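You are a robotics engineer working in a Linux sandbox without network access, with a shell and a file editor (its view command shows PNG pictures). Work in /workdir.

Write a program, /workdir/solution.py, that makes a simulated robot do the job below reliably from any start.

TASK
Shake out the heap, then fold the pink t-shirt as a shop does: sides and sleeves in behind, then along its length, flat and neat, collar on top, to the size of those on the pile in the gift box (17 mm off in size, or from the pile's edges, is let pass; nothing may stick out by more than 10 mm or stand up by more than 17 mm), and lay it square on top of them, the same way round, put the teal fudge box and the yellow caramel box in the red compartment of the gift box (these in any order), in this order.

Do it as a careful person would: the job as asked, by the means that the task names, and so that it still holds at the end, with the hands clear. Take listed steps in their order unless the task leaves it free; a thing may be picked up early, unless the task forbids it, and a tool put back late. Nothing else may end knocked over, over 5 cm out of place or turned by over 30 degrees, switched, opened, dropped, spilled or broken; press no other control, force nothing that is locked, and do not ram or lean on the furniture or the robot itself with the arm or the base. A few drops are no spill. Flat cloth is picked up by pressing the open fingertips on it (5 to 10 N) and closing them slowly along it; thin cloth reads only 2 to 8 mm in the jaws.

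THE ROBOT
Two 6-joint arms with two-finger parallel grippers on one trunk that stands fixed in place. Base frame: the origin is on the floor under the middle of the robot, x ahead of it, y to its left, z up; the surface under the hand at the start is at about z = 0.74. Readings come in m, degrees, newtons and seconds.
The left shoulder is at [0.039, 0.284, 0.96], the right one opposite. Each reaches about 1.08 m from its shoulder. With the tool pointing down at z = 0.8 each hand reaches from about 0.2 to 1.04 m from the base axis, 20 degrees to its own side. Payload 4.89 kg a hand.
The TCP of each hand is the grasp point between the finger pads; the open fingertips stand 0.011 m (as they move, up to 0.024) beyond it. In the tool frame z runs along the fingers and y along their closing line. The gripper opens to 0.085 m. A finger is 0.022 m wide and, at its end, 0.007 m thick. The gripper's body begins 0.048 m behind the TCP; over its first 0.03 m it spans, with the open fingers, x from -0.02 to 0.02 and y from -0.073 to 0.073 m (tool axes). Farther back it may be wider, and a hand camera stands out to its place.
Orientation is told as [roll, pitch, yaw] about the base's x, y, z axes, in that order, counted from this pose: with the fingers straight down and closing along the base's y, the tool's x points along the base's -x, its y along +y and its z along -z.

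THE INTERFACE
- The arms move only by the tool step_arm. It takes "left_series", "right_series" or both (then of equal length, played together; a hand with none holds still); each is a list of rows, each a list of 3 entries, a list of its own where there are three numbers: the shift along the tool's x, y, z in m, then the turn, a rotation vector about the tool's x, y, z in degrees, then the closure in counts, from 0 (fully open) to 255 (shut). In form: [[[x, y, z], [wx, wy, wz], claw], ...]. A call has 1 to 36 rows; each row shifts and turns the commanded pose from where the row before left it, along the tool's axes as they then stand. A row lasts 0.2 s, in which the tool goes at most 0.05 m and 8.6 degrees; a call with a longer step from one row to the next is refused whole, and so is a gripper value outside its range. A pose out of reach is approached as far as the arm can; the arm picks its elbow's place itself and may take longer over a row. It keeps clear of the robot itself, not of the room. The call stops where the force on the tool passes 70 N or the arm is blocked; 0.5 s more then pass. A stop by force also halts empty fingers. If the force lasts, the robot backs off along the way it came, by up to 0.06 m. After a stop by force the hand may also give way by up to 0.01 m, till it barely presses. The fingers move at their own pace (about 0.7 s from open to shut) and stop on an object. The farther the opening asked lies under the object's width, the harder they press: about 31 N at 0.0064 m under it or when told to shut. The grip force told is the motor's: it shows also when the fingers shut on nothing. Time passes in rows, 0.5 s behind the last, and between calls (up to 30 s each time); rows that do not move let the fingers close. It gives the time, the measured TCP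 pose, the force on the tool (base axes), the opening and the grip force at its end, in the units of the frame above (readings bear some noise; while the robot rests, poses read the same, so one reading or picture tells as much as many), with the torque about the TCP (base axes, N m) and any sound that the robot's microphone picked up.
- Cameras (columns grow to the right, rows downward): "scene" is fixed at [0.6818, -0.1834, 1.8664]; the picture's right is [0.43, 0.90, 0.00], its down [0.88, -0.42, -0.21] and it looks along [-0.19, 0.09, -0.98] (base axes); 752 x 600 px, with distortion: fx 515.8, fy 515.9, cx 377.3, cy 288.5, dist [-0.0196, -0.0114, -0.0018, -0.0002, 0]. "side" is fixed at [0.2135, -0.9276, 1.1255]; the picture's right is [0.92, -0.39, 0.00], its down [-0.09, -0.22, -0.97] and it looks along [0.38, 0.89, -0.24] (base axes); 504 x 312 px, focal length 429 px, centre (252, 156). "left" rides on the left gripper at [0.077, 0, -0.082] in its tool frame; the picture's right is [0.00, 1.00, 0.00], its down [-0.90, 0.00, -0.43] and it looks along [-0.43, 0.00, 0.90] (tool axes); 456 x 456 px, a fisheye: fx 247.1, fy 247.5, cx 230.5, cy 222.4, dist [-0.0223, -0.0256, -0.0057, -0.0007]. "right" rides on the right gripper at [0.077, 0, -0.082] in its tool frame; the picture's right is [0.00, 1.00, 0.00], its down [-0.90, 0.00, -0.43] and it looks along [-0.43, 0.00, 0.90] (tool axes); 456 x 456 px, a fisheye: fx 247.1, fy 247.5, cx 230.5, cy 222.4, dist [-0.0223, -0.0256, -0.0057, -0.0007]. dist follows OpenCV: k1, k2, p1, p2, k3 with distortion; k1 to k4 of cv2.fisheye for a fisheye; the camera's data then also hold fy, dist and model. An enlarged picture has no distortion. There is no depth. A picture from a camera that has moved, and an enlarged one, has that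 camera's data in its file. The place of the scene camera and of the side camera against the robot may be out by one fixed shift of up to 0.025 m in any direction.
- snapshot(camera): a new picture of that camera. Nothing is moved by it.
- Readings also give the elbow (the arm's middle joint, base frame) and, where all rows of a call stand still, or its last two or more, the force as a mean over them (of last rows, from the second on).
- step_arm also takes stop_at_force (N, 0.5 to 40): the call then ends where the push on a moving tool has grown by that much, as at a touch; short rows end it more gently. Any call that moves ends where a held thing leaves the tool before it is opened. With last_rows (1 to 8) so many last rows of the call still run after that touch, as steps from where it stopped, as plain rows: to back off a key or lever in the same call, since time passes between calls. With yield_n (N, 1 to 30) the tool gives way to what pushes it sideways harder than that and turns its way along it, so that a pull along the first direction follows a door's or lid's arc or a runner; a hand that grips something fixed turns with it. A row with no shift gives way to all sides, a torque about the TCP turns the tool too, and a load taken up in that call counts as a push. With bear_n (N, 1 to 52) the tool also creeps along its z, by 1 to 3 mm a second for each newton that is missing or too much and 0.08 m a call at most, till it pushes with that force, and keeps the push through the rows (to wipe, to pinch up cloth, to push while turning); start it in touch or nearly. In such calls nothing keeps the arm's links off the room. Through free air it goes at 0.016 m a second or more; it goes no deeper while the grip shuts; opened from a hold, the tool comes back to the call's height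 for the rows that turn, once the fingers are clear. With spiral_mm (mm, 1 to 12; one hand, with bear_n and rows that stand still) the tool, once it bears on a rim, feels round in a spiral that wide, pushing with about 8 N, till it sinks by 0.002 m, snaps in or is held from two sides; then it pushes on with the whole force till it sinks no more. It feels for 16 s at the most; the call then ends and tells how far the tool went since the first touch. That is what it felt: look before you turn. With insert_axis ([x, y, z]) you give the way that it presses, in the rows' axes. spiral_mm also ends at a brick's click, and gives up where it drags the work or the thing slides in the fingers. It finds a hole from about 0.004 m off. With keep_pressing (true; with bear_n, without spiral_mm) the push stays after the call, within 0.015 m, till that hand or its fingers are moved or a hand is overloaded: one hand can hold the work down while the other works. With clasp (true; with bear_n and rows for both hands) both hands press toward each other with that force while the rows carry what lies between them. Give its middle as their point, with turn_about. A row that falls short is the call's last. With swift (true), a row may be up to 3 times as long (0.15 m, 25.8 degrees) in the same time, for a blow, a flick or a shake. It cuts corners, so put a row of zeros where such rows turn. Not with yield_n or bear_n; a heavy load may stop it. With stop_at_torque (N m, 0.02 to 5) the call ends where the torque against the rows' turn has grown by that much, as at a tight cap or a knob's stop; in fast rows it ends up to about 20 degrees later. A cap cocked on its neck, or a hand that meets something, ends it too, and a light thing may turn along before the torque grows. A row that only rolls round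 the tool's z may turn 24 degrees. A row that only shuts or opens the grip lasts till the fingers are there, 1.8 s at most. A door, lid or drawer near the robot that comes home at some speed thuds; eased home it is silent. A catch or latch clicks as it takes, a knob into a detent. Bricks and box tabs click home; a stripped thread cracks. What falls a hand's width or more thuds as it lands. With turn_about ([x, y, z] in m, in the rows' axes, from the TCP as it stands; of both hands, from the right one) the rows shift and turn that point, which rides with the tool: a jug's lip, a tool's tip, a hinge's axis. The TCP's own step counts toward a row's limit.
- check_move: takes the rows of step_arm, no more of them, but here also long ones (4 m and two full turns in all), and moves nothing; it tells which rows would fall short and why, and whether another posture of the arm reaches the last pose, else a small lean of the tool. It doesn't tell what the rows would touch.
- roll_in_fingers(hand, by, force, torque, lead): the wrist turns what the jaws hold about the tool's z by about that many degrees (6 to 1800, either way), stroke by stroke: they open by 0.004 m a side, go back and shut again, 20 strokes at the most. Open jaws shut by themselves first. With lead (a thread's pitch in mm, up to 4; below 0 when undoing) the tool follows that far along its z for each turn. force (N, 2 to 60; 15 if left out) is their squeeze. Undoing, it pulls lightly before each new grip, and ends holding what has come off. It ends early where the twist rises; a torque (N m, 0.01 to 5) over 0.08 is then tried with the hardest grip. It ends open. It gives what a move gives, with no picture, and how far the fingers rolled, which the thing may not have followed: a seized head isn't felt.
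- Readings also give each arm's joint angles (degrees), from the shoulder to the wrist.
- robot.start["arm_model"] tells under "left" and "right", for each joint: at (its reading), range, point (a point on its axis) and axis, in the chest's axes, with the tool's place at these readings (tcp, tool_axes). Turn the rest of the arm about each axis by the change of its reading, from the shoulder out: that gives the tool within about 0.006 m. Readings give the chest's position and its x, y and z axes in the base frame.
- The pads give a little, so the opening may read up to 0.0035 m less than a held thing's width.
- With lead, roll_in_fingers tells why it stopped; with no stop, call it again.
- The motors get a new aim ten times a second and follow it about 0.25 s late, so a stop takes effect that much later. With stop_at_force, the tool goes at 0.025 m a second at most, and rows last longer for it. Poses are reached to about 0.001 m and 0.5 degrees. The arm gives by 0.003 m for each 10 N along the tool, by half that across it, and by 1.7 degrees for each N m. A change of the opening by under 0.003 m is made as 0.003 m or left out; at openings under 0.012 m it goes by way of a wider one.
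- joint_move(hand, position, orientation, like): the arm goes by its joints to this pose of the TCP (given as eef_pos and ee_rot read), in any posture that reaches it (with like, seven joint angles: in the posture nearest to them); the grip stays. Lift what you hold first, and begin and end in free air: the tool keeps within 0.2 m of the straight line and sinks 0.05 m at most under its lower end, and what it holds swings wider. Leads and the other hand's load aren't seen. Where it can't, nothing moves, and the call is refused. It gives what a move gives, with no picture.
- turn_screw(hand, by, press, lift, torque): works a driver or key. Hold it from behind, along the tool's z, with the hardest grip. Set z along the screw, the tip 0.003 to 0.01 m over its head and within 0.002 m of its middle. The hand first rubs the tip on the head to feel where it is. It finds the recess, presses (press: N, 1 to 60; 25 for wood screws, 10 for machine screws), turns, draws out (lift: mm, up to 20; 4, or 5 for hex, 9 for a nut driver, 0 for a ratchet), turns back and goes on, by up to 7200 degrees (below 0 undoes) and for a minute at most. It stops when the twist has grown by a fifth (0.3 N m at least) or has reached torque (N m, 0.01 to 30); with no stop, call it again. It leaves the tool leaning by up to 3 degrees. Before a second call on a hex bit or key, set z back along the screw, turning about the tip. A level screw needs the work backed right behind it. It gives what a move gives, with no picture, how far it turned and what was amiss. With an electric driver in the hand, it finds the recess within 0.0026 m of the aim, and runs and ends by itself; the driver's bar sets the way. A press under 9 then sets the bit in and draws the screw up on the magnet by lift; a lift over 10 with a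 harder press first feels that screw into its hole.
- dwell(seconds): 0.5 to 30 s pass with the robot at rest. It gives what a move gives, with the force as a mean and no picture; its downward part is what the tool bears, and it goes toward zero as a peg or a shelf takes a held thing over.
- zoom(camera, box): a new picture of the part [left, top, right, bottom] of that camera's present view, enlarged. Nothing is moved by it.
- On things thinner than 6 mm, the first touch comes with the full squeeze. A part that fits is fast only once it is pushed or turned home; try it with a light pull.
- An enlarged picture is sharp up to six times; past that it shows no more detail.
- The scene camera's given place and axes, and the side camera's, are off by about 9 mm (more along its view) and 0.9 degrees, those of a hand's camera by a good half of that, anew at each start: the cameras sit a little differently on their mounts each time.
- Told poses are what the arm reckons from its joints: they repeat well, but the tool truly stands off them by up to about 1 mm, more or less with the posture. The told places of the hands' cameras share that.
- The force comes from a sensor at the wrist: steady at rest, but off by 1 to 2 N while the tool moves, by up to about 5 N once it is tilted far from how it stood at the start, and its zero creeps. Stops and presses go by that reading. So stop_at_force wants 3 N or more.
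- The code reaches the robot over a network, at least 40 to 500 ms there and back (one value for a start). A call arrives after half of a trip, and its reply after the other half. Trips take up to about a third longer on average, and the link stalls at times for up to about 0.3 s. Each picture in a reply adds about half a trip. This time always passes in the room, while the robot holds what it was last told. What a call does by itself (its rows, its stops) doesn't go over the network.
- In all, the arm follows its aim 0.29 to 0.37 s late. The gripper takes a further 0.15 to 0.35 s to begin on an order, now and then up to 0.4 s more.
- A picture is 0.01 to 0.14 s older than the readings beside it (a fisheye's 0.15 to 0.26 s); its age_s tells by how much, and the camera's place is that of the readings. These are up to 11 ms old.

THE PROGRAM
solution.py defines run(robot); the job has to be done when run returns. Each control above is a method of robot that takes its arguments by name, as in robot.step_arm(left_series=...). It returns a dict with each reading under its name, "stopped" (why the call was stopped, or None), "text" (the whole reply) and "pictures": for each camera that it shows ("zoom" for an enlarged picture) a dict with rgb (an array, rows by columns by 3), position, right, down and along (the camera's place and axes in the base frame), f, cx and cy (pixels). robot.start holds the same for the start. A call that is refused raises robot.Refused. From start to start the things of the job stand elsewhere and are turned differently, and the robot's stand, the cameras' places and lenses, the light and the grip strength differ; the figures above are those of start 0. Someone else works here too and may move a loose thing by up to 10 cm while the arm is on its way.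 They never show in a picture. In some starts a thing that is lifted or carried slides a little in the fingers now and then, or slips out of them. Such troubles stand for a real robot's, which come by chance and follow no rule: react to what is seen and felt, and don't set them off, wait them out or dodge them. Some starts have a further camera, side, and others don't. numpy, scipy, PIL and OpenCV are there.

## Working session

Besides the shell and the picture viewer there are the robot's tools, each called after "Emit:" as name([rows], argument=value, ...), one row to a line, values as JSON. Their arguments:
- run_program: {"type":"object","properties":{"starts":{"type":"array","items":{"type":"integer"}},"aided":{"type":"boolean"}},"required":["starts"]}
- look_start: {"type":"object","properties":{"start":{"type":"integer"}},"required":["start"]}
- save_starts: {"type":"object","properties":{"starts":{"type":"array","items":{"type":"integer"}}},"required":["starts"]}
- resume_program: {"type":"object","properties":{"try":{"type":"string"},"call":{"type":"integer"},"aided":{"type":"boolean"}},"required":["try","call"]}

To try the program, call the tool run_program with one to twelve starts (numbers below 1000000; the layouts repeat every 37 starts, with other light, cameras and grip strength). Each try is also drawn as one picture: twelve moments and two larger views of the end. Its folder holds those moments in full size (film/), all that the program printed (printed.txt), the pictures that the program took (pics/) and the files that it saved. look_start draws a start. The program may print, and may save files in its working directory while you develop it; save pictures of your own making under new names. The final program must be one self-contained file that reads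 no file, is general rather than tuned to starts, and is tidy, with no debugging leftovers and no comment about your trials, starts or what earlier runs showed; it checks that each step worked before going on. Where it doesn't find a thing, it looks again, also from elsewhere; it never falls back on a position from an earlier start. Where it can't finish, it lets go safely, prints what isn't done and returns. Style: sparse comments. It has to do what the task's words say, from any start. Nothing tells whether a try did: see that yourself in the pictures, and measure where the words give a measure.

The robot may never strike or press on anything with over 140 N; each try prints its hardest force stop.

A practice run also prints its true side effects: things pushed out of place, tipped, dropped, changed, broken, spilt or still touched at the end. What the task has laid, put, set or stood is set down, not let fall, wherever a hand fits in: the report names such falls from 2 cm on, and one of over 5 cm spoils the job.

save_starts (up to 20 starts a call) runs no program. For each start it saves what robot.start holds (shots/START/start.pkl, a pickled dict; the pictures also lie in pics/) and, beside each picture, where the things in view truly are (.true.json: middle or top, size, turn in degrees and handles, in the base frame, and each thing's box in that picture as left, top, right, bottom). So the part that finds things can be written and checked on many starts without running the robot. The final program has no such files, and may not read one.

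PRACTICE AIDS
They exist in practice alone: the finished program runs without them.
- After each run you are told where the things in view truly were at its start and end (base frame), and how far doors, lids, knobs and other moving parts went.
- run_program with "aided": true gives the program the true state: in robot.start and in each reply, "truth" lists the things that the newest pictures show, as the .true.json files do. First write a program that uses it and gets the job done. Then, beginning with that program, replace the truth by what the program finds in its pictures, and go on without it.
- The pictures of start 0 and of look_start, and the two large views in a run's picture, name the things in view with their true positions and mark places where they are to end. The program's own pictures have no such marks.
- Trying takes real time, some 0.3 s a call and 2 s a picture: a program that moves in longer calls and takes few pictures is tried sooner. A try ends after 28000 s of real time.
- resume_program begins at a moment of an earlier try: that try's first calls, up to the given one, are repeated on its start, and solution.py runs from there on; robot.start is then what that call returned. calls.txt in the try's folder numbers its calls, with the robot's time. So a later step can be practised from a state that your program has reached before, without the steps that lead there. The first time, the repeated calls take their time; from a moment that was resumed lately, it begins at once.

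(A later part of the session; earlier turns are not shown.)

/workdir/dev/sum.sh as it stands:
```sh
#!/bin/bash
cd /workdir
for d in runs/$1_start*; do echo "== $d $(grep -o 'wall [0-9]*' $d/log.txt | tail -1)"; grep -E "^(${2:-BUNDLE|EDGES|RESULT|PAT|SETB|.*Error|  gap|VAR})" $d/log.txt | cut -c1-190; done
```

```bash
cd /workdir && cat src/30_finding.py src/40_site.py src/60_sweets.py src/70_run.py
```

```text
def find_cloth(view, around, half, cell=0.001, z=TABLE + 0.005):
    """The outline of the pink shirt, or None."""
    grid = Grid(around, half, cell)
    tints = view.tints(grid, z)
    pink = grid.opened(tints.pink(), 0.004)
    blobs = grid.blobs(pink, 0.008)
    return grid.outline(blobs[0]) if blobs else None


def print_area(view, outline, z):
    """How much of the red print on the shirt's front shows within an outline."""
    grid = Grid(outline.mean(0), 0.35, 0.002)
    inside = cv2.fillPoly(np.zeros(grid.shape, np.uint8), [grid.pixel(outline).astype(np.int32)], 1)
    return (grid.opened(view.tints(grid, z).scarlet(), 0.006) & (inside > 0)).sum() * grid.cell ** 2


def find_pile(view, around, half, cell=0.001):
    """The top shirt of the pile: a pale rectangle round a red print."""
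    grid = Grid(around, half, cell)
    tints = view.tints(grid, PILE_TOP)
    pale = grid.opened(tints.pale(), 0.004)
    for top in grid.blobs(pale, 0.025, 0.055):
        pile = rectangle(grid.outline(top), 0.0)
        printed = (top & tints.scarlet()).sum() * cell ** 2 > 0.001
        if printed and top.sum() * cell ** 2 > 0.85 * pile.length * pile.width and pile.length < 1.5 * pile.width:
            return squared(grid.outline(top), pile)
    return None


def find_compartment(view, pile):
    """The long red floor beside the pile, heading to the pile's left."""
    grid = Grid(pile.origin, 0.3, 0.001)
    for blob in grid.blobs(grid.opened(view.tints(grid, BOX_FLOOR + 0.012).scarlet(), 0.004), 0.006, 0.025):
        floor = rectangle(grid.outline(blob), pile.yaw + 90)
        if floor.length > 3 * floor.width and floor.length > 0.8 * pile.width:
            return floor
    return None


def refind_compartment(view, floor):
    """The red floor near where it was, though sweets may cover part of it."""
    grid = Grid(floor.origin, (0.27, 0.18), 0.001, floor.yaw)
    red = grid.opened(view.tints(grid, BOX_FLOOR + 0.012).scarlet(), 0.002)
    size = np.array([floor.length, floor.width])
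    cover = ndimage.uniform_filter(red.astype(float), (size / grid.cell).astype(int))
    if cover.max() < 0.25:
        return None
    peak = Frame(grid.place(np.unravel_index(cover.argmax(), cover.shape)[::-1]), floor.yaw)
    points = grid.place(np.argwhere(red)[:, ::-1])
    found = rectangle(points[(np.abs(peak.of(points)) < size / 2 + (0.03, 0.012)).all(1)], floor.yaw)
    return found if np.abs(size - (found.length, found.width)).max() < 0.014 else None


def find_box(view, around, half, cell=0.001):
    """The pile, heading away from the compartment, and the compartment; or None."""
    pile = find_pile(view, around, half, cell)
    floor = pile and find_compartment(view, pile)
    if floor is None:
        return None
    return Frame(pile.at(0.003), floor.yaw - 90, pile.length + 0.007, pile.width + 0.007), floor


def find_table_edge(view, pile):
    """The table's near edge to the right of the gift box, heading into the table; None where it isn't seen."""
    best, edge = 0.45, None
    for yaw in pile.yaw + np.arange(-14, 14.1, 1.0):
        grid = Grid(pile.at(-0.3, -0.42), (0.16, 0.2), 0.004, yaw)
        tints = view.tints(grid, TABLE)
        seen = tints.light > 12
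        floor = np.where(tints.light < 70, 1.0, np.clip((-tints.blue - 0.06) / 0.1, 0, 1))
        rise = ((floor[2:] - floor[:-2]) * (seen[2:] & seen[:-2])).mean(1)
        rise = np.convolve(rise, [0.25, 0.5, 0.25], "same")
        if rise.max() > best:
            best, edge = rise.max(), Frame(grid.place([grid.middle[0], np.argmax(rise) + 1]), yaw)
    return edge


def find_cuff(view, outline, z):
    """The square-ended, stitched tab that sticks out of the cloth.

    Gives a score, a frame that heads outward from the tab's end, and the side of its longer edge: the sleeve's top.
    """
    tree, inside = cKDTree(outline), outline.mean(0)
    grid = Grid(inside, 0.35, 0.001)
    shade = np.log(cv2.GaussianBlur(view.plan(grid, z).astype(np.float32).sum(-1), (0, 0), 0.8) + 10)
    rim = np.array([(0.0, v) for v in np.linspace(-0.031, 0.031, 11)]
                   + [(-u, side * 0.039) for side in (1, -1) for u in (0.008, 0.014, 0.02, 0.028, 0.036)])
    band = np.mgrid[-0.02:-0.0025:0.001, -0.03:0.031:0.002][..., None]
    best = (-np.inf, None, 0)
    for first in outline[::3]:
        for second in outline[np.abs(np.linalg.norm(outline - first, axis=1) - 0.06) < 0.0007]:
            tab = Frame((first + second) / 2, bearing(second - first) - 90)
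            if tab.along @ unit(tab.origin - inside) > 0.6:
                off = tree.query(tab.at(rim[:, :1], rim[:, 1:]))[0]
                left, right = rms(off[11:16]), rms(off[16:])
                misfit = 0.5 * rms(off[:11]) + 0.6 * rms(off[[11, 12, 16, 17]]) + min(left, right)
                across = cv2.remap(shade, grid.pixel(tab.at(*band)).astype(np.float32), None, cv2.INTER_LINEAR)
                across = ndimage.uniform_filter1d(across, 5, axis=1)
                stitch = np.percentile((np.minimum(across[:-8], across[8:]) - across[4:-4]).max(0), 20)
                score = 80 * min(stitch, 0.1) - 1000 * misfit
                if score > best[0]:
                    best = (score, tab, np.sign(right - left))
    return best


def find_sweet(view, around, half, colour, z):
    """The upper face of a sweet box, its top at height z."""
    grid = Grid(around, half, max(0.001, np.max(half) / 450))
    parts = grid.opened(getattr(view.tints(grid, z), colour)(), 0.002)
    for group in grid.blobs(grid.grown(parts, 0.012), 0.0035, 0.0095):
        lid = rectangle(grid.place(np.argwhere(group & parts)[:, ::-1]), 90.0)
        if 1.4 < lid.length / lid.width < 3.5 and 0.06 < lid.length < 0.1:
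            return fitted(view, lid, z, (SWEET_LENGTH, SWEET_WIDTH if lid.width > 0.031 else SWEET_HEIGHT))
    return None


def fitted(view, frame, z, size):
    """The frame moved and turned onto the sharpest edges that lie about its size apart."""
    best = (-1.0, frame)
    for yaw in frame.yaw + np.arange(-7, 7.1, 1.0):
        grid = Grid(frame.origin, np.array(size) / 2 + 0.014, 0.0005, yaw)
        plan, pairs = view.plan(grid, z).astype(float), []
        for profile, extent in zip((plan[:, 34:-34].mean(1), plan[34:-34].mean(0)), size):
            edge = np.linalg.norm(ndimage.gaussian_filter1d(profile, 2, axis=0, order=1), axis=1)
            gaps = range(int(0.93 * extent / grid.cell), int(1.07 * extent / grid.cell) + 1)
            pairs.append(max((min(edge[i], edge[i + n]) + 0.2 * (edge[i] + edge[i + n]), i + n / 2, n) for n in gaps
                             for i in range(len(edge) - n) if abs(2 * i + n + 1 - len(edge)) * grid.cell < 0.007))
        sharpness, middle, gaps = np.array(pairs).T
        if sharpness.sum() > best[0]:
            best = (sharpness.sum(), Frame(grid.place(middle[::-1]), yaw, *gaps * grid.cell))
    return best[1]


def shift_between(first, second, around, half, z):
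    """How far the things round a place lie in the second view from where they lie in the first."""
    grid = Grid(around, half, 0.001)
    plans = [cv2.GaussianBlur(view.tints(grid, z).red.clip(0, 0.6), (0, 0), 1.5) for view in (first, second)]
    margin = 35
    match = cv2.matchTemplate(plans[1], plans[0][margin:-margin, margin:-margin], cv2.TM_CCOEFF_NORMED)
    _, quality, _, best = cv2.minMaxLoc(match)
    return (np.array(best) - margin) @ grid.axes * grid.cell if quality > 0.85 else None


def hem_corners(outline, frame):
    """The far corners of the shirt, left and right."""
    return [farthest(outline, frame.along + side * frame.left) for side in (1, -1)]


def body_of(outline, frame):
    """A frame at the middle of the hem, heading away from the collar, with the size of the shirt's body; or None."""
    left, right = hem_corners(outline, frame)
    shirt = Frame((left + right) / 2, bearing(left - right) - 90)
    u, v = shirt.of(outline).T
    edges = [(u < -0.05) & (u > -0.2) & (side * v > 0.04) for side in (1, -1)]
    if min(edge.sum() for edge in edges) < 60:
        return None
    fits = [np.polyfit(u[edge], v[edge], 1) for edge in edges]
    slope, offset = np.mean(fits, 0)
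    width = np.polyval(fits[0] - fits[1], -0.13)
    shirt = Frame(shirt.at(0, offset), shirt.yaw + np.degrees(np.arctan(slope)))
    u, v = shirt.of(outline).T
    hem = u[(np.abs(v) < 0.35 * width) & (u > -0.1)]
    return Frame(shirt.at(np.median(hem)), shirt.yaw, np.median(hem) - u.min(), width) if len(hem) else None


def sticking_out(outline, frame):
    """How far anything stands out of the straight long sides of a folded shirt."""
    u, v = frame.of(outline).T
    sides = [side * v[(side * v > 0.3 * frame.width) & (np.abs(u) < 0.4 * frame.length)] for side in (1, -1)]
    return max(v.max() - np.median(sides[0]), -v.min() - np.median(sides[1]))


class Eyes:
    """The hand cameras, with how far each sits off its told place."""

    LOOKOUTS = (((0.58, 0.24, 0), (0.62, -0.33, 0)), ((0.8, 0.3, -20), (0.8, -0.3, 20)),
                ((0.45, 0.45, 30), (0.45, -0.5, -40)), ((0.55, 0.1, -60), (0.7, -0.55, 90)))

    def __init__(self, arms):
        self.arms = arms
        self.offset = {h: np.zeros(3) for h in HANDS}

    def view(self, hand):
        view = View(self.arms.robot.snapshot(camera=hand)["pictures"][hand])
        view.position += self.arms.axes(hand) @ self.offset[hand]
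        return view

    def over(self, hand, place, height, yaw):
        """The pose that holds a camera at a height above a place, or as near to it as the arm gets upright."""
        base = self.arms.base[hand][:2]
        tool = np.asarray(place[:2]) + 0.077 * heading(yaw)
        tool = base + unit(tool - base) * np.clip(norm(tool - base), 0.3, 0.84)
        return Pose(np.append(tool, TABLE + height - 0.082), self.arms.yaw_for(hand, tool, yaw), (0, 0), 0)

    def look(self, hand, place, height, yaw, others=None):
        self.arms.travel({hand: self.over(hand, place, height, yaw), **(others or {})}, settle=1)
        return self.view(hand)

    def look_round(self):
        """Yields both hands' pictures of the table, from one pair of places after another."""
        for places in self.LOOKOUTS:
            self.arms.travel({h: Pose((x, y, TABLE + 0.42), yaw, (0, 0), 0) for h, (x, y, yaw) in zip(HANDS, places)}, 1)
            yield [self.view(h) for h in HANDS]

    def search(self, finder, name):
        found = first_found(finder(view) for views in self.look_round() for view in views)
        if found is None:
            raise Setback(f"{name} is nowhere to be seen")
        return found

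    def true_up(self, places, heights):
        """Sees the same things from one spot with each hand turned both ways: half their shift is the camera's error."""
        arms, views = self.arms, {h: [] for h in places}
        away = {h: p[:2] - arms.base[h][:2] for h, p in places.items()}
        spots = {h: arms.base[h][:2] + unit(d) * np.clip(norm(d), 0.42, 0.8) for h, d in away.items()}
        for turn in (-90, 90):
            arms.travel({h: self.over(h, spot, heights[h], arms.arm_bearing(h, spot) + turn) for h, spot in spots.items()}, 1)
            for h in places:
                views[h].append(self.view(h))
        for h, (first, second) in views.items():
            shift = shift_between(first, second, places[h], 0.17, places[h][2])
            if shift is not None and norm(shift) < 0.04:
                half = np.append(shift / 2, 0.0)
                self.offset[h] -= arms.axes(h).T @ half
                first.position += half
                second.position -= half
        return views

    def true_height(self, hand, place, z, half, yaw, others):
        """Sees a flat thing from either side: its shift tells how far the camera's height is off."""
        first, second = (self.look(hand, place + side * 0.12 * perp(heading(yaw)), 0.42, yaw, others) for side in (1, -1))
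        shift, base = shift_between(first, second, place, half, z), (second.position - first.position)[:2]
        if shift is not None and norm(base) > 0.1:
            error = (first.position[2] - z) * (1 / (1 - shift @ base / norm(base) ** 2) - 1)
            self.offset[hand] += self.arms.axes(hand).T @ (np.clip(error, -0.025, 0.025) * UP)


class Site:
    """Where the pile and the compartment are, and the bench: the clear stretch of table to their right."""

    WHOLE_TABLE = ((0.7, 0.0), (0.6, 0.85), 0.003)

    def __init__(self, arms):
        self.arms, self.eyes = arms, Eyes(arms)
        box = cloth = None
        for views in self.eyes.look_round():
            box = box or first_found(find_box(view, *self.WHOLE_TABLE) for view in views)
            cloth = first_found(find_cloth(view, *self.WHOLE_TABLE) for view in views[::-1])
            if box and cloth is not None:
                break
        else:
            raise Setback("the gift box or the shirt is nowhere to be seen")
        self.pile, self.compartment = box
        self.edge = find_table_edge(views[1], self.pile) or Frame(self.pile.at(-0.27), self.pile.yaw)
        self.bench = self.choose_bench()
        self.shallow = self.bench.origin[0] > 0.38 and max(self.edge.of(self.bench.at(0, v))[0] for v in (0.2, -0.2)) < 0.09
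        self.shoulder_line = 0.07 if self.shallow else float(np.clip(0.36 - self.bench.origin[0], -0.05, 0.0))
        self.heap = cloth.mean(0)
        places = {"left": np.append(self.pile.at(-0.03), PILE_TOP), "right": np.append(self.heap, TABLE + 0.01)}
        self.heap_views = self.eyes.true_up(places, {"left": 0.42, "right": 0.38})["right"]
        self.eyes.true_height("left", self.pile.origin, PILE_TOP, 0.085, self.pile.yaw, {"right": arms.parked("right")})

    def choose_bench(self):
        """The frame, from collar to hem, in which the flat shirt fits beside the box and both arms reach it best."""
        edge, choices = self.edge, []
        shape = np.array([(u, side * v) for u, v in ((0, 0.09), (0.1, 0.25), (0.16, 0.22), (0.45, 0.17)) for side in (1, -1)])
        for turn in range(-50, 51, 5):
            u, v = Frame((0, 0), turn).at(shape[:, :1], shape[:, 1:]).T
            for depth in np.arange(0.012, 0.3, 0.01):
                bench = Frame(edge.at(depth - u.min(), edge.of(self.compartment.origin)[1] - 0.155 - v.max()), edge.yaw + turn)
                reach = max(norm(bench.at(du, side * dv) - self.arms.base[h][:2])
                            for h, side in zip(HANDS, (1, -1)) for du, dv in ((0.42, 0.15), (0.11, -0.23)))
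                near = max(0.0, 0.36 - bench.origin[0])
                if np.ptp(v) < 0.565:
                    choices.append((max(reach, 0.975) + 0.001 * abs(bench.yaw) + 0.1 * depth + 2 * near, bench))
        return min(choices, key=lambda choice: choice[0])[1]

    def at(self, u, v, height):
        return np.append(self.bench.at(u, v), TABLE + height)

    def view_box(self, u, v):
        return self.eyes.look("left", self.pile.at(u, v), 0.42, self.pile.yaw, {"right": self.arms.parked("right")})

    def measure_pile(self):
        for v in (0.0, 0.0, 0.06):
            box = find_box(self.view_box(-0.05, v), self.pile.origin, 0.32)
            box = box or self.eyes.search(lambda view: find_box(view, *self.WHOLE_TABLE), "the pile")
            moved = norm(box[0].origin - self.pile.origin)
            self.pile, self.compartment = box
            if moved < 0.04:
                return

    def follow_box(self, u=-0.05):
        """Finds the box again by its compartment, now that the pile is covered; gives the picture."""
        for v in (0.0, 0.06, -0.06):
            view = self.view_box(u, v)
            floor = refind_compartment(view, self.compartment)
            if floor is not None:
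                if norm(floor.origin - self.compartment.origin) > 0.006:
                    place = floor.at(*self.compartment.of(self.pile.origin))
                    self.pile, self.compartment = Frame(place, floor.yaw - 90, self.pile.length, self.pile.width), floor
                return view
        raise Setback("the compartment is nowhere to be seen")

    def on_board(self, place, margin=0.0):
        along, across = self.compartment.of(place)
        return abs(along) < 0.135 + margin and abs(across + 0.104) < 0.21 + margin

    def on_bench(self, place):
        return not self.on_board(place, 0.05) and self.edge.of(place)[0] > 0.02


class Packer:
    """Puts the sweet boxes in the compartment, one in each half."""

    def __init__(self, site):
        self.site, self.arms, self.eyes = site, site.arms, site.eyes
        self.packed = {}
        self.view = site.follow_box(-0.15)

    def footing(self, place):
        floor = self.site.compartment
        if (np.abs(floor.of(place)) < (floor.length / 2, floor.width / 2)).all():
            return BOX_FLOOR
        return BOARD_TOP if self.site.on_board(place) else TABLE

    def inside(self, lid):
        floor = self.site.compartment
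        corners = floor.of([lid.at(u * lid.length / 2, v * lid.width / 2) for u in (1, -1) for v in (1, -1)])
        return (np.abs(corners) < (floor.length / 2 + 0.003, floor.width / 2 + 0.003)).all()

    def locate(self, colour):
        """Finds a sweet box, and measures it from straight above with the hand that is to take it."""
        top = BOARD_TOP + SWEET_HEIGHT
        lid = find_sweet(self.view, self.site.compartment.origin, 0.3, colour, top)
        for turn in (0, 0, 40, -40):
            if lid is None:
                lid = self.eyes.search(lambda view: find_sweet(view, *Site.WHOLE_TABLE[:2], colour, top), f"the {colour} box")
            expected = lid.origin
            hand, other = HANDS[::1 if expected[1] > -0.1 else -1]
            view = self.eyes.look(hand, expected, 0.33, self.site.pile.yaw + turn, {other: self.arms.parked(other)})
            lid = find_sweet(view, expected, 0.2, colour, self.footing(expected) + SWEET_HEIGHT)
            if lid is not None and norm(lid.origin - expected) < 0.02:
                return hand, lid
        raise Missed(f"the {colour} box couldn't be measured")

    def against_wall(self, lid):
        """Whether the gift box's wall leaves no room for a finger at one of the sweet box's ends."""
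        along, across = self.site.compartment.of([lid.at(u, v) for u in (0.06, -0.06) for v in (0.011, -0.011)]).T
        return ((np.abs(along) < 0.13) & (across < 0.032)).any()

    def grip_pose(self, place, turn, yaw, tilt, height):
        lean, width = tilt * heading(yaw), SWEET_LENGTH if turn % 180 else SWEET_WIDTH
        return Pose(fingertips_at(place, self.footing(place) + height, yaw, lean, width + 0.005), yaw, lean)

    def choose_grip(self, hand, lid, place, yaw, turns, tilts):
        """The turn to the box, the two yaws and the least tilt about the closing line with which the arm moves it there."""
        arms = self.arms
        for tilt in tilts:
            ways = [(turn, arms.yaw_for(hand, lid.origin, lid.yaw + turn)) for turn in turns]
            for turn, way in sorted(ways, key=lambda pair: abs(pair[1] - arms.arm_bearing(hand, lid.origin))):
                ends = (way, way if yaw is None else arms.yaw_for(hand, place, yaw))
                poses = [self.grip_pose(p, turn, end, tilt, z) for p, end in zip((lid.origin, place), ends) for z in (0, 0.06)]
                if abs(way - arms.arm_bearing(hand, lid.origin)) < 150 and all(arms.fits(hand, q.p, q.lean) for q in poses):
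                    return turn, ends, tilt
        return None

    def move(self, hand, lid, place, turn, yaws, tilt):
        """Takes a sweet box by its ends or its sides, and sets it down at a place."""
        arms = self.arms
        width = SWEET_LENGTH if turn % 180 else lid.width
        wide = claw_for(width + 0.014)
        high, low, down, up = (self.grip_pose(lid.origin, turn, yaws[0], tilt, z) for z in (0.1, 0.031, 0.006, 0.055))
        arms.travel({hand: high.after(Pose(claw=wide))})
        held = arms.go({hand: low}) and arms.go({hand: down}, stop_at_force=5)
        if held:
            arms.work_claws([hand], [claw_for(width - 0.007)])
            held = abs(arms.opening(hand) - width) < 0.006 and arms.now[hand + "_grasp_force"] > 5
        if held:
            over, low, down = (self.grip_pose(place, turn, yaws[1], tilt, z) for z in (0.051, 0.031, 0.0))
            held = arms.go({hand: [up, over, low]})
            if arms.opening(hand) > width - 0.005:
                arms.go({hand: down}, stop_at_force=3)
        arms.work_claws([hand], [wide])
        arms.go({hand: Pose(arms.position(hand) - 0.07 * arms.axes(hand)[:, 2])})
        if not held:
            raise Missed("the fingers didn't keep hold of it")

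    def pack(self, colour):
        site, misses = self.site, 0
        for _ in range(8):
            try:
                hand, lid = self.locate(colour)
                taken = [site.compartment.of(other.origin)[0] for other in self.packed.values()]
                side = -np.sign(taken[0]) if taken else np.sign(site.compartment.of(lid.origin)[0] + 1e-6)
                place = site.compartment.at(side * 0.056)
                grip = self.choose_grip(hand, lid, place, site.pile.yaw, (90, 270), (0, 4, -4, 8, 12, 16, 20, 25))
                by_sides = misses == 2 or self.against_wall(lid)
                if grip is None or by_sides:
                    turns, misses = (0, 180) if by_sides else (0, 90, 180, 270), 0
                    place = site.compartment.at(-0.22)
                    grip = self.choose_grip(hand, lid, place, None, turns, sorted(range(-30, 31, 5), key=abs))
                if grip is None:
                    raise Setback(f"the {colour} box is out of reach")
                self.move(hand, lid, place, *grip)
            except Missed:
                misses += 1
            self.view = site.follow_box(-0.15)
            lid = find_sweet(self.view, site.compartment.origin, 0.3, colour, BOX_FLOOR + SWEET_HEIGHT)
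            if lid is not None and self.inside(lid):
                self.packed[colour] = lid
                return
        raise Setback(f"the {colour} box couldn't be put in")


def run(robot):
    arms = Arms(robot)
    undone = ["folding the shirt and laying it on the pile", "packing the teal fudge box", "packing the yellow caramel box"]
    try:
        site = Site(arms)
        site.measure_pile()
        Folder(site).work()
        undone.pop(0)
        packer = Packer(site)
        for colour in ("teal", "yellow"):
            packer.pack(colour)
            undone.pop(0)
    except (Setback, robot.Refused) as setback:
        print(f"Stopped, as {setback}. Not done: {', '.join(undone)}.")
    arms.travel({h: arms.parked(h).after(Pose(claw=0)) for h in HANDS})
```

Emit:
run_program(starts=[8,17,2,10,15,9,12,3,6,13,14,4], aided=true)

```text
start 8: the program ran to its end; ended at 251 s after 133 calls; force stops 0; side effects: none; picture: runs/025_start8/film.png
truly, at the start (base frame, m): pink t-shirt middle [0.854, -0.403, 0.772], its own corners (two of the hem, then the upper outer ends) [[0.889, -0.474, 0.741], [0.854, -0.41, 0.741], [0.926, -0.319, 0.741], [0.805, -0.483, 0.741]], the middle of its top edge [0.843, -0.316, 0.745], 20% lying open; teal fudge box middle [0.463, 0.277, 0.76], turned -88.0 degrees; red compartment of the gift box top [0.543, 0.219, 0.752], turned -88.0 degrees; yellow caramel box middle [0.467, 0.157, 0.76], turned -88.0 degrees; folded white t-shirt middle [0.706, 0.223, 0.783], turned -88.0 degrees; present board middle [0.647, 0.222, 0.744], turned -88.0 degrees; brown gift box middle [0.679, 0.223, 0.762], turned -88.0 degrees; folded red t-shirt middle [0.715, 0.225, 0.762], turned -89.0 degrees
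truly, at the end (base frame, m): pink t-shirt middle [0.704, 0.224, 0.806], its own corners (two of the hem, then the upper outer ends) [[0.786, 0.248, 0.803], [0.799, 0.191, 0.801], [0.701, 0.217, 0.802], [0.751, 0.182, 0.806]], the middle of its top edge [0.814, 0.236, 0.796], 27% lying open; teal fudge box middle [0.541, 0.276, 0.764], turned -89.0 degrees; red compartment of the gift box top [0.544, 0.219, 0.752], turned -88.0 degrees; yellow caramel box middle [0.543, 0.164, 0.764], turned -89.0 degrees; folded white t-shirt middle [0.707, 0.223, 0.783], turned -88.0 degrees; folded red t-shirt middle [0.715, 0.224, 0.762], turned -89.0 degrees; brown gift box middle [0.68, 0.223, 0.762], turned -88.0 degrees; present board middle [0.647, 0.222, 0.744], turned -88.0 degrees

start 17: the program ran to its end; ended at 138 s after 61 calls; force stops 0; side effects: none; picture: runs/025_start17/film.png
truly, at the start (base frame, m): pink t-shirt middle [0.871, -0.382, 0.772], its own corners (two of the hem, then the upper outer ends) [[0.892, -0.459, 0.741], [0.869, -0.389, 0.741], [0.958, -0.314, 0.741], [0.807, -0.451, 0.741]], the middle of its top edge [0.877, -0.295, 0.745], 21% lying open; teal fudge box middle [0.472, 0.328, 0.76], turned -93.0 degrees; red compartment of the gift box top [0.548, 0.264, 0.752], turned -93.0 degrees; yellow caramel box middle [0.467, 0.208, 0.76], turned -93.0 degrees; folded white t-shirt middle [0.711, 0.255, 0.783], turned -92.0 degrees; present board middle [0.651, 0.259, 0.744], turned -93.0 degrees; brown gift box middle [0.684, 0.258, 0.762], turned -93.0 degrees; folded red t-shirt middle [0.717, 0.253, 0.762], turned -93.0 degrees
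truly, at the end (base frame, m): pink t-shirt middle [0.588, -0.142, 0.747], its own corners (two of the hem, then the upper outer ends) [[0.514, 0.11, 0.751], [0.676, -0.103, 0.757], [0.489, -0.377, 0.756], [0.787, -0.036, 0.742]], the middle of its top edge [0.662, -0.27, 0.742], 58% lying open; teal fudge box middle [0.472, 0.328, 0.76], turned -93.0 degrees; red compartment of the gift box top [0.536, 0.265, 0.752], turned -94.0 degrees; yellow caramel box middle [0.467, 0.208, 0.76], turned -93.0 degrees; folded white t-shirt middle [0.7, 0.254, 0.783], turned -93.0 degrees; folded red t-shirt middle [0.706, 0.252, 0.762], turned -94.0 degrees; brown gift box middle [0.672, 0.257, 0.762], turned -94.0 degrees; present board middle [0.651, 0.259, 0.744], turned -93.0 degrees

start 2: the program ran to its end; ended at 95 s after 47 calls; force stops 0; side effects: none; picture: runs/025_start2/film.png
truly, at the start (base frame, m): pink t-shirt middle [0.613, -0.433, 0.772], its own corners (two of the hem, then the upper outer ends) [[0.562, -0.493, 0.741], [0.606, -0.435, 0.741], [0.719, -0.466, 0.741], [0.52, -0.419, 0.741]], the middle of its top edge [0.688, -0.388, 0.745], 21% lying open; teal fudge box middle [0.905, 0.309, 0.76], turned -132.0 degrees; red compartment of the gift box top [0.923, 0.212, 0.752], turned -132.0 degrees; yellow caramel box middle [0.825, 0.22, 0.76], turned -132.0 degrees
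truly, at the end (base frame, m): pink t-shirt middle [0.763, -0.186, 0.743], its own corners (two of the hem, then the upper outer ends) [[1.0, -0.051, 0.742], [0.961, -0.363, 0.742], [0.639, -0.415, 0.751], [0.679, 0.062, 0.751]], the middle of its top edge [0.569, -0.172, 0.742], 97% lying open; teal fudge box middle [0.905, 0.309, 0.76], turned -132.0 degrees; red compartment of the gift box top [0.923, 0.212, 0.752], turned -132.0 degrees; yellow caramel box middle [0.825, 0.22, 0.76], turned -132.0 degrees

start 10: the program ran to its end; ended at 242 s after 132 calls; force stops 0; side effects: none; picture: runs/025_start10/film.png
truly, at the start (base frame, m): pink t-shirt middle [0.557, -0.312, 0.772], its own corners (two of the hem, then the upper outer ends) [[0.517, -0.381, 0.741], [0.55, -0.316, 0.741], [0.666, -0.326, 0.741], [0.462, -0.315, 0.741]], the middle of its top edge [0.622, -0.255, 0.745], 21% lying open; teal fudge box middle [0.841, 0.407, 0.76], turned 8.0 degrees; red compartment of the gift box top [0.848, 0.286, 0.752], turned -132.0 degrees; yellow caramel box middle [0.749, 0.293, 0.76], turned -132.0 degrees
truly, at the end (base frame, m): pink t-shirt middle [0.957, 0.191, 0.807], its own corners (two of the hem, then the upper outer ends) [[1.049, 0.189, 0.803], [0.982, 0.135, 0.797], [0.943, 0.133, 0.806], [1.001, 0.118, 0.804]], the middle of its top edge [1.037, 0.123, 0.795], 28% lying open; teal fudge box middle [0.889, 0.342, 0.764], turned -129.0 degrees; red compartment of the gift box top [0.848, 0.286, 0.752], turned -132.0 degrees; yellow caramel box middle [0.81, 0.243, 0.764], turned -132.0 degrees; folded white t-shirt middle [0.969, 0.176, 0.783], turned -131.0 degrees; brown gift box middle [0.949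, 0.195, 0.762], turned -132.0 degrees; folded red t-shirt middle [0.977, 0.172, 0.762], turned -132.0 degrees; present board middle [0.925, 0.217, 0.744], turned -132.0 degrees

start 15: the program ran to its end; ended at 150 s after 68 calls; force stops 0; side effects: none; picture: runs/025_start15/film.png
truly, at the start (base frame, m): pink t-shirt middle [0.993, -0.368, 0.772], its own corners (two of the hem, then the upper outer ends) [[0.976, -0.445, 0.741], [0.988, -0.373, 0.741], [1.101, -0.347, 0.741], [0.904, -0.4, 0.741]], the middle of its top edge [1.037, -0.293, 0.745], 21% lying open; teal fudge box middle [0.626, 0.322, 0.76], turned -94.0 degrees; red compartment of the gift box top [0.701, 0.257, 0.752], turned -94.0 degrees; yellow caramel box middle [0.618, 0.202, 0.76], turned -94.0 degrees; present board middle [0.804, 0.25, 0.744], turned -94.0 degrees; folded white t-shirt middle [0.863, 0.245, 0.783], turned -93.0 degrees; brown gift box middle [0.836, 0.248, 0.762], turned -94.0 degrees; folded red t-shirt middle [0.869, 0.243, 0.762], turned -94.0 degrees
truly, at the end (base frame, m): pink t-shirt middle [0.73, -0.176, 0.748], its own corners (two of the hem, then the upper outer ends) [[0.817, -0.132, 0.754], [0.609, 0.063, 0.748], [0.93, -0.072, 0.748], [0.634, -0.387, 0.754]], the middle of its top edge [0.807, -0.299, 0.745], 54% lying open; teal fudge box middle [0.626, 0.322, 0.76], turned -94.0 degrees; red compartment of the gift box top [0.701, 0.257, 0.752], turned -94.0 degrees; yellow caramel box middle [0.618, 0.202, 0.76], turned -94.0 degrees; folded white t-shirt middle [0.863, 0.245, 0.783], turned -93.0 degrees; folded red t-shirt middle [0.869, 0.243, 0.762], turned -94.0 degrees; brown gift box middle [0.836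, 0.248, 0.762], turned -94.0 degrees; present board middle [0.804, 0.25, 0.744], turned -94.0 degrees

start 9: the program ran to its end; ended at 74 s after 35 calls; force stops 0; side effects: none; picture: runs/025_start9/film.png
truly, at the start (base frame, m): pink t-shirt middle [0.735, -0.347, 0.772], its own corners (two of the hem, then the upper outer ends) [[0.708, -0.422, 0.741], [0.729, -0.352, 0.741], [0.845, -0.339, 0.741], [0.642, -0.368, 0.741]], the middle of its top edge [0.788, -0.278, 0.745], 21% lying open; teal fudge box middle [0.382, 0.319, 0.76], turned -93.0 degrees; red compartment of the gift box top [0.457, 0.255, 0.752], turned -93.0 degrees; yellow caramel box middle [0.364, 0.178, 0.76], turned 16.0 degrees; folded white t-shirt middle [0.62, 0.245, 0.783], turned -93.0 degrees; folded red t-shirt middle [0.626, 0.243, 0.762], turned -93.0 degrees; brown gift box middle [0.593, 0.247, 0.762], turned -93.0 degrees; present board middle [0.561, 0.249, 0.744], turned -93.0 degrees
truly, at the end (base frame, m): pink t-shirt middle [0.441, -0.16, 0.746], its own corners (two of the hem, then the upper outer ends) [[0.338, 0.103, 0.744], [0.478, -0.108, 0.742], [0.356, -0.397, 0.741], [0.645, -0.036, 0.747]], the middle of its top edge [0.557, -0.282, 0.742], 68% lying open; teal fudge box middle [0.382, 0.319, 0.76], turned -93.0 degrees; red compartment of the gift box top [0.457, 0.255, 0.752], turned -93.0 degrees; yellow caramel box middle [0.364, 0.178, 0.76], turned 16.0 degrees; folded white t-shirt middle [0.62, 0.245, 0.783], turned -93.0 degrees; brown gift box middle [0.593, 0.247, 0.762], turned -93.0 degrees; folded red t-shirt middle [0.626, 0.243, 0.762], turned -93.0 degrees; present board middle [0.561, 0.249,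 0.744], turned -93.0 degrees

start 12: the program ran to its end; ended at 253 s after 133 calls; force stops 0; side effects: none; picture: runs/025_start12/film.png
truly, at the start (base frame, m): pink t-shirt middle [0.575, -0.413, 0.772], its own corners (two of the hem, then the upper outer ends) [[0.554, -0.49, 0.741], [0.57, -0.418, 0.741], [0.684, -0.397, 0.741], [0.485, -0.441, 0.741]], the middle of its top edge [0.623, -0.341, 0.745], 21% lying open; teal fudge box middle [0.271, 0.239, 0.76], turned -88.0 degrees; red compartment of the gift box top [0.351, 0.181, 0.752], turned -88.0 degrees; yellow caramel box middle [0.264, 0.135, 0.76], turned 62.0 degrees; folded white t-shirt middle [0.514, 0.184, 0.783], turned -88.0 degrees; folded red t-shirt middle [0.522, 0.186, 0.762], turned -89.0 degrees; brown gift box middle [0.487, 0.185, 0.762], turned -88.0 degrees; present board middle [0.454, 0.184, 0.744], turned -88.0 degrees
truly, at the end (base frame, m): pink t-shirt middle [0.499, 0.186, 0.805], its own corners (two of the hem, then the upper outer ends) [[0.567, 0.2, 0.803], [0.561, 0.16, 0.8], [0.567, 0.124, 0.805], [0.558, 0.143, 0.812]], the middle of its top edge [0.618, 0.212, 0.795], 29% lying open; teal fudge box middle [0.349, 0.235, 0.764], turned -88.0 degrees; red compartment of the gift box top [0.351, 0.181, 0.752], turned -88.0 degrees; yellow caramel box middle [0.352, 0.123, 0.764], turned 92.0 degrees; folded white t-shirt middle [0.514, 0.184, 0.783], turned -88.0 degrees; folded red t-shirt middle [0.523, 0.186, 0.762], turned -89.0 degrees; brown gift box middle [0.487, 0.185, 0.762], turned -88.0 degrees; present board middle [0.454, 0.184, 0.744], turned -88.0 degrees

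start 3: the program ran to its end; ended at 197 s after 82 calls; force stops 0; side effects: none; picture: runs/025_start3/film.png
truly, at the start (base frame, m): pink t-shirt middle [0.744, -0.4, 0.772], its own corners (two of the hem, then the upper outer ends) [[0.751, -0.479, 0.741], [0.74, -0.407, 0.741], [0.841, -0.348, 0.741], [0.668, -0.458, 0.741]], the middle of its top edge [0.764, -0.316, 0.745], 20% lying open; teal fudge box middle [0.373, 0.288, 0.76], turned -81.0 degrees; red compartment of the gift box top [0.46, 0.241, 0.752], turned -81.0 degrees; yellow caramel box middle [0.392, 0.169, 0.76], turned -81.0 degrees; folded white t-shirt middle [0.621, 0.266, 0.783], turned -80.0 degrees; folded red t-shirt middle [0.629, 0.273, 0.762], turned -81.0 degrees; brown gift box middle [0.594, 0.263, 0.762], turned -81.0 degrees; present board middle [0.562, 0.258, 0.744], turned -81.0 degrees
truly, at the end (base frame, m): pink t-shirt middle [0.699, -0.166, 0.748], its own corners (two of the hem, then the upper outer ends) [[0.916, -0.128, 0.768], [0.904, -0.21, 0.764], [0.597, -0.162, 0.764], [0.594, -0.231, 0.752]], the middle of its top edge [0.51, -0.174, 0.742], 44% lying open; teal fudge box middle [0.373, 0.288, 0.76], turned -81.0 degrees; red compartment of the gift box top [0.46, 0.242, 0.752], turned -81.0 degrees; yellow caramel box middle [0.392, 0.17, 0.76], turned -81.0 degrees; present board middle [0.562, 0.258, 0.744], turned -81.0 degrees; brown gift box middle [0.594, 0.263, 0.762], turned -81.0 degrees; folded white t-shirt middle [0.621, 0.267, 0.783], turned -80.0 degrees; folded red t-shirt middle [0.629, 0.274, 0.762], turned -81.0 degrees

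start 6: the program ran to its end; ended at 240 s after 133 calls; force stops 0; side effects: none; picture: runs/025_start6/film.png
truly, at the start (base frame, m): pink t-shirt middle [0.786, -0.467, 0.772], its own corners (two of the hem, then the upper outer ends) [[0.776, -0.546, 0.741], [0.782, -0.473, 0.741], [0.893, -0.438, 0.741], [0.7, -0.506, 0.741]], the middle of its top edge [0.825, -0.389, 0.745], 20% lying open; teal fudge box middle [0.423, 0.257, 0.76], turned -87.0 degrees; red compartment of the gift box top [0.505, 0.201, 0.752], turned -87.0 degrees; yellow caramel box middle [0.429, 0.137, 0.76], turned -87.0 degrees; folded white t-shirt middle [0.668, 0.208, 0.783], turned -87.0 degrees; brown gift box middle [0.64, 0.208, 0.762], turned -87.0 degrees; folded red t-shirt middle [0.676, 0.211, 0.762], turned -87.0 degrees; present board middle [0.608, 0.206, 0.744], turned -87.0 degrees
truly, at the end (base frame, m): pink t-shirt middle [0.649, 0.204, 0.806], its own corners (two of the hem, then the upper outer ends) [[0.719, 0.245, 0.802], [0.7, 0.205, 0.802], [0.672, 0.181, 0.808], [0.715, 0.161, 0.805]], the middle of its top edge [0.767, 0.205, 0.796], 28% lying open; teal fudge box middle [0.499, 0.258, 0.764], turned -88.0 degrees; red compartment of the gift box top [0.505, 0.201, 0.752], turned -87.0 degrees; yellow caramel box middle [0.504, 0.146, 0.764], turned -87.0 degrees; folded white t-shirt middle [0.668, 0.208, 0.783], turned -87.0 degrees; folded red t-shirt middle [0.676, 0.211, 0.762], turned -87.0 degrees; brown gift box middle [0.64, 0.208, 0.762], turned -87.0 degrees; present board middle [0.608, 0.206, 0.744], turned -87.0 degrees

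start 13: the program ran to its end; ended at 117 s after 47 calls; force stops 0; side effects: none; picture: runs/025_start13/film.png
truly, at the start (base frame, m): pink t-shirt middle [0.647, -0.37, 0.772], its own corners (two of the hem, then the upper outer ends) [[0.657, -0.448, 0.741], [0.644, -0.377, 0.741], [0.743, -0.314, 0.741], [0.574, -0.429, 0.741]], the middle of its top edge [0.665, -0.285, 0.745], 20% lying open; teal fudge box middle [0.289, 0.261, 0.76], turned 96.0 degrees; red compartment of the gift box top [0.359, 0.208, 0.752], turned -99.0 degrees; yellow caramel box middle [0.267, 0.14, 0.76], turned -80.0 degrees; folded white t-shirt middle [0.52, 0.182, 0.783], turned -98.0 degrees; folded red t-shirt middle [0.526, 0.175, 0.762], turned -99.0 degrees; brown gift box middle [0.494, 0.187, 0.762], turned -99.0 degrees; present board middle [0.462, 0.192, 0.744], turned -99.0 degrees
truly, at the end (base frame, m): pink t-shirt middle [0.531, -0.209, 0.745], its own corners (two of the hem, then the upper outer ends) [[0.716, -0.038, 0.749], [0.73, -0.347, 0.742], [0.46, -0.451, 0.75], [0.446, 0.02, 0.749]], the middle of its top edge [0.544, -0.214, 0.746], 69% lying open; teal fudge box middle [0.289, 0.261, 0.76], turned 96.0 degrees; red compartment of the gift box top [0.359, 0.208, 0.752], turned -99.0 degrees; yellow caramel box middle [0.267, 0.14, 0.76], turned -80.0 degrees; folded white t-shirt middle [0.52, 0.182, 0.783], turned -98.0 degrees; folded red t-shirt middle [0.526, 0.175, 0.762], turned -99.0 degrees; brown gift box middle [0.494, 0.187, 0.762], turned -99.0 degrees; present board middle [0.462, 0.192, 0.744], turned -99.0 degrees

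start 14: the program ran to its end; ended at 67 s after 33 calls; force stops 0; side effects: none; picture: runs/025_start14/film.png
truly, at the start (base frame, m): pink t-shirt middle [0.652, -0.422, 0.772], its own corners (two of the hem, then the upper outer ends) [[0.676, -0.498, 0.741], [0.65, -0.43, 0.741], [0.736, -0.35, 0.741], [0.591, -0.494, 0.741]], the middle of its top edge [0.654, -0.335, 0.745], 21% lying open; teal fudge box middle [0.265, 0.289, 0.76], turned -26.0 degrees; red compartment of the gift box top [0.351, 0.235, 0.752], turned -94.0 degrees; yellow caramel box middle [0.258, 0.193, 0.76], turned 6.0 degrees; folded white t-shirt middle [0.513, 0.222, 0.783], turned -94.0 degrees; folded red t-shirt middle [0.519, 0.219, 0.762], turned -94.0 degrees; brown gift box middle [0.487, 0.225, 0.762], turned -94.0 degrees; present board middle [0.454, 0.228, 0.744], turned -94.0 degrees
truly, at the end (base frame, m): pink t-shirt middle [0.591, -0.203, 0.757], its own corners (two of the hem, then the upper outer ends) [[0.573, -0.054, 0.742], [0.552, -0.234, 0.741], [0.592, -0.39, 0.752], [0.583, -0.002, 0.755]], the middle of its top edge [0.532, -0.226, 0.764], 28% lying open; teal fudge box middle [0.265, 0.289, 0.76], turned -26.0 degrees; red compartment of the gift box top [0.351, 0.235, 0.752], turned -94.0 degrees; yellow caramel box middle [0.258, 0.193, 0.76], turned 6.0 degrees; red checked napkin middle [0.643, 0.663, 0.76], its own corners [[0.538, 0.687, 0.741], [0.593, 0.612, 0.741], [0.604, 0.584, 0.741], [0.754, 0.733, 0.741]], 26% lying open; folded white t-shirt middle [0.513, 0.222, 0.783], turned -94.0 degrees; folded red t-shirt middle [0.519, 0.219, 0.762], turned -94.0 degrees; brown gift box middle [0.487, 0.225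, 0.762], turned -94.0 degrees; present board middle [0.454, 0.228, 0.744], turned -94.0 degrees

start 4: the program ran to its end; ended at 86 s after 41 calls; force stops 0; side effects: none; picture: runs/025_start4/film.png
truly, at the start (base frame, m): pink t-shirt middle [0.765, -0.458, 0.772], its own corners (two of the hem, then the upper outer ends) [[0.77, -0.537, 0.741], [0.761, -0.465, 0.741], [0.863, -0.407, 0.741], [0.688, -0.514, 0.741]], the middle of its top edge [0.786, -0.374, 0.745], 21% lying open; teal fudge box middle [0.378, 0.185, 0.76], turned -92.0 degrees; red compartment of the gift box top [0.454, 0.121, 0.752], turned -92.0 degrees; yellow caramel box middle [0.366, 0.088, 0.76], turned 36.0 degrees; folded white t-shirt middle [0.617, 0.113, 0.783], turned -92.0 degrees; folded red t-shirt middle [0.623, 0.111, 0.762], turned -93.0 degrees; brown gift box middle [0.59, 0.115, 0.762], turned -92.0 degrees; present board middle [0.557, 0.117, 0.744], turned -92.0 degrees
truly, at the end (base frame, m): pink t-shirt middle [0.651, -0.319, 0.746], its own corners (two of the hem, then the upper outer ends) [[0.88, -0.223, 0.742], [0.8, -0.514, 0.742], [0.484, -0.511, 0.748], [0.609, -0.059, 0.751]], the middle of its top edge [0.505, -0.288, 0.742], 86% lying open; teal fudge box middle [0.378, 0.185, 0.76], turned -92.0 degrees; red compartment of the gift box top [0.454, 0.121, 0.752], turned -92.0 degrees; yellow caramel box middle [0.366, 0.088, 0.76], turned 36.0 degrees; folded white t-shirt middle [0.619, 0.111, 0.783], turned -92.0 degrees; folded red t-shirt middle [0.623, 0.111, 0.762], turned -93.0 degrees; brown gift box middle [0.59, 0.115, 0.762], turned -92.0 degrees; present board middle [0.557, 0.117, 0.744],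 turned -92.0 degrees
```

```bash
cd /workdir && dev/sum.sh 025 'BUNDLE|EDGES|RESULT|PAT|SETB|.*Error|  gap|STYLE|SPAN|.*Setback|.*Missed'
```

```text
== runs/025_start10 wall 1432
STYLE False -0.05 bench [ 0.414 -0.131] 0
BUNDLE (0.7365,-0.1278) yaw 1.6 size 0.2308 x 0.1728 out 0.0024 print 0.0034 vs pile [ 0.0289 -0.3822] 43.5
BUNDLE (0.9706,0.1866) yaw -37.5 size 0.2259 x 0.2015 out 0.0084 print 0.0042 vs pile [-0.0069  0.0081] 4.4
EDGES [-6.  3. 16. -8.]
RESULT  top 0.836 corners [[-108, 83], [-110, -80], [101, -74], [81, 101]] z [0.816, 0.809, 0.808, 0.813] hem [[45, 61], [34, -19]] neck [83.  6.]
PAT [(0.0108, 0.83), (0.0107, 0.829), (0.0119, 0.829), (0.0202, 0.827), (0.0153, 0.827)]
BUNDLE (0.9642,0.1902) yaw -37.8 size 0.2407 x 0.2007 out 0.0095 print 0.0039 vs pile [-0.014   0.0065] 4.1
EDGES [-6. 15. 14. -6.]
RESULT  top 0.827 corners [[-116, 80], [-127, -77], [102, -76], [83, 100]] z [0.809, 0.803, 0.807, 0.813] hem [[52, 62], [37, -22]] neck [86.  5.]
SETBACK Missed the fingers didn't keep hold of it
== runs/025_start12 wall 1428
STYLE False 0.0 bench [ 0.36  -0.225] 2
BUNDLE (0.7135,-0.2233) yaw 2.3 size 0.2319 x 0.1803 out 0.0095 print 0.0032 vs pile [ 0.1883 -0.4122] 0.5
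BUNDLE (0.5077,0.1863) yaw 5.4 size 0.2358 x 0.1953 out 0.0121 print 0.0039 vs pile [-0.0045  0.0036] 3.6
EDGES [ 3.  8. 10. -4.]
RESULT  top 0.831 corners [[-119, 85], [-112, -78], [115, -57], [92, 101]] z [0.816, 0.819, 0.814, 0.79] hem [[50, 14], [43, -26]] neck [104.  23.]
PAT [(0.0105, 0.831), (0.0089, 0.831), (0.0108, 0.831), (0.013, 0.825), (0.0109, 0.824)]
BUNDLE (0.5058,0.1860) yaw 5.0 size 0.2388 x 0.1947 out 0.0115 print 0.0038 vs pile [-0.0064  0.0035] 3.2
EDGES [ 2. 13.  9. -4.]
RESULT  top 0.824 corners [[-124, 85], [-119, -77], [115, -57], [94, 102]] z [0.806, 0.798, 0.81, 0.788] hem [[54, 14], [46, -26]] neck [105.  24.]
== runs/025_start13 wall 975
STYLE False -0.007 bench [ 0.367 -0.217] 2
SETBACK Setback its other cuff isn't to be seen
    raise Setback("its other cuff isn't to be seen")
<run_path>.Setback: its other cuff isn't to be seen
== runs/025_start14 wall 637
STYLE False -0.009 bench [ 0.369 -0.179] 1
SETBACK Setback the shirt slipped
    raise Setback("the shirt slipped")
<run_path>.Setback: the shirt slipped
== runs/025_start15 wall 1264
STYLE True 0.07 bench [ 0.568 -0.146] 0
SETBACK Missed the fingers closed on nothing
SETBACK Setback it doesn't hang by both cuffs
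    raise Setback("it doesn't hang by both cuffs")
<run_path>.Setback: it doesn't hang by both cuffs
== runs/025_start17 wall 1140
STYLE True 0.07 bench [ 0.419 -0.139] 1
SETBACK Setback it doesn't hang by both cuffs
    raise Setback("it doesn't hang by both cuffs")
<run_path>.Setback: it doesn't hang by both cuffs
== runs/025_start2 wall 771
STYLE False -0.05 bench [ 0.477 -0.165] -5
SETBACK Setback the arms can't both get at it
    raise Setback("the arms can't both get at it")
<run_path>.Setback: the arms can't both get at it
== runs/025_start3 wall 1268
STYLE False -0.004 bench [ 0.364 -0.162] -1
SETBACK Missed the fingers closed on nothing
SETBACK Missed the fingers closed on nothing
SETBACK Missed the fingers closed on nothing
    raise Missed("the fingers closed on nothing")
<run_path>.Missed: the fingers closed on nothing
== runs/025_start4 wall 789
STYLE False -0.001 bench [ 0.361 -0.253] -14
SETBACK Setback an arm was stopped
    raise Setback("an arm was stopped")
<run_path>.Setback: an arm was stopped
== runs/025_start6 wall 1437
STYLE False -0.015 bench [ 0.375 -0.205] 0
BUNDLE (0.7185,-0.1999) yaw 1.7 size 0.2360 x 0.1746 out 0.0054 print 0.0036 vs pile [ 0.0322 -0.4111] -1.0
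BUNDLE (0.6586,0.2044) yaw -0.1 size 0.2323 x 0.1900 out 0.0079 print 0.0040 vs pile [-0.0082 -0.0044] -2.9
EDGES [-9.  8. -7.  7.]
RESULT  top 0.832 corners [[-114, 82], [-115, -81], [89, -92], [91, 80]] z [0.797, 0.814, 0.819, 0.803] hem [[51, 34], [32, -5]] neck [98. -7.]
PAT [(0.0102, 0.83), (0.0101, 0.83), (0.0112, 0.83), (0.0144, 0.826), (0.0103, 0.824)]
BUNDLE (0.6566,0.2048) yaw -0.1 size 0.2362 x 0.1910 out 0.0079 print 0.0039 vs pile [-0.0102 -0.0039] -2.8
EDGES [-9. 13. -6.  7.]
RESULT  top 0.824 corners [[-123, 81], [-118, -81], [85, -95], [85, 87]] z [0.8, 0.804, 0.812, 0.795] hem [[53, 34], [32, -5]] neck [99. -8.]
== runs/025_start8 wall 1412
STYLE True 0.07 bench [ 0.428 -0.187] -1
BUNDLE (0.6644,-0.2049) yaw -5.9 size 0.2150 x 0.1751 out 0.0020 print 0.0035 vs pile [-0.0494 -0.4252] -6.9
BUNDLE (0.7151,0.2232) yaw 2.8 size 0.2307 x 0.1855 out 0.0045 print 0.0040 vs pile [0.0085 0.0019] 1.8
EDGES [ 7. -7.  1. -6.]
RESULT  top 0.831 corners [[-99, 82], [-99, -81], [115, -66], [105, 74]] z [0.8, 0.805, 0.808, 0.823] hem [[80, 21], [91, -35]] neck [107.   9.]
PAT [(0.0103, 0.831), (0.0086, 0.831), (0.011, 0.831), (0.0125, 0.832), (0.0107, 0.831)]
BUNDLE (0.7135,0.2231) yaw 3.0 size 0.2362 x 0.1862 out 0.0049 print 0.0039 vs pile [0.007  0.0019] 2.1
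EDGES [ 8. -3.  1. -6.]
RESULT  top 0.831 corners [[-97, 84], [-104, -80], [114, -66], [88, 88]] z [0.802, 0.798, 0.809, 0.819] hem [[80, 22], [91, -35]] neck [107.   9.]
== runs/025_start9 wall 629
STYLE False -0.005 bench [ 0.365 -0.145] -1
SETBACK Setback its hem doesn't lie open
    raise Setback("its hem doesn't lie open")
<run_path>.Setback: its hem doesn't lie open
```

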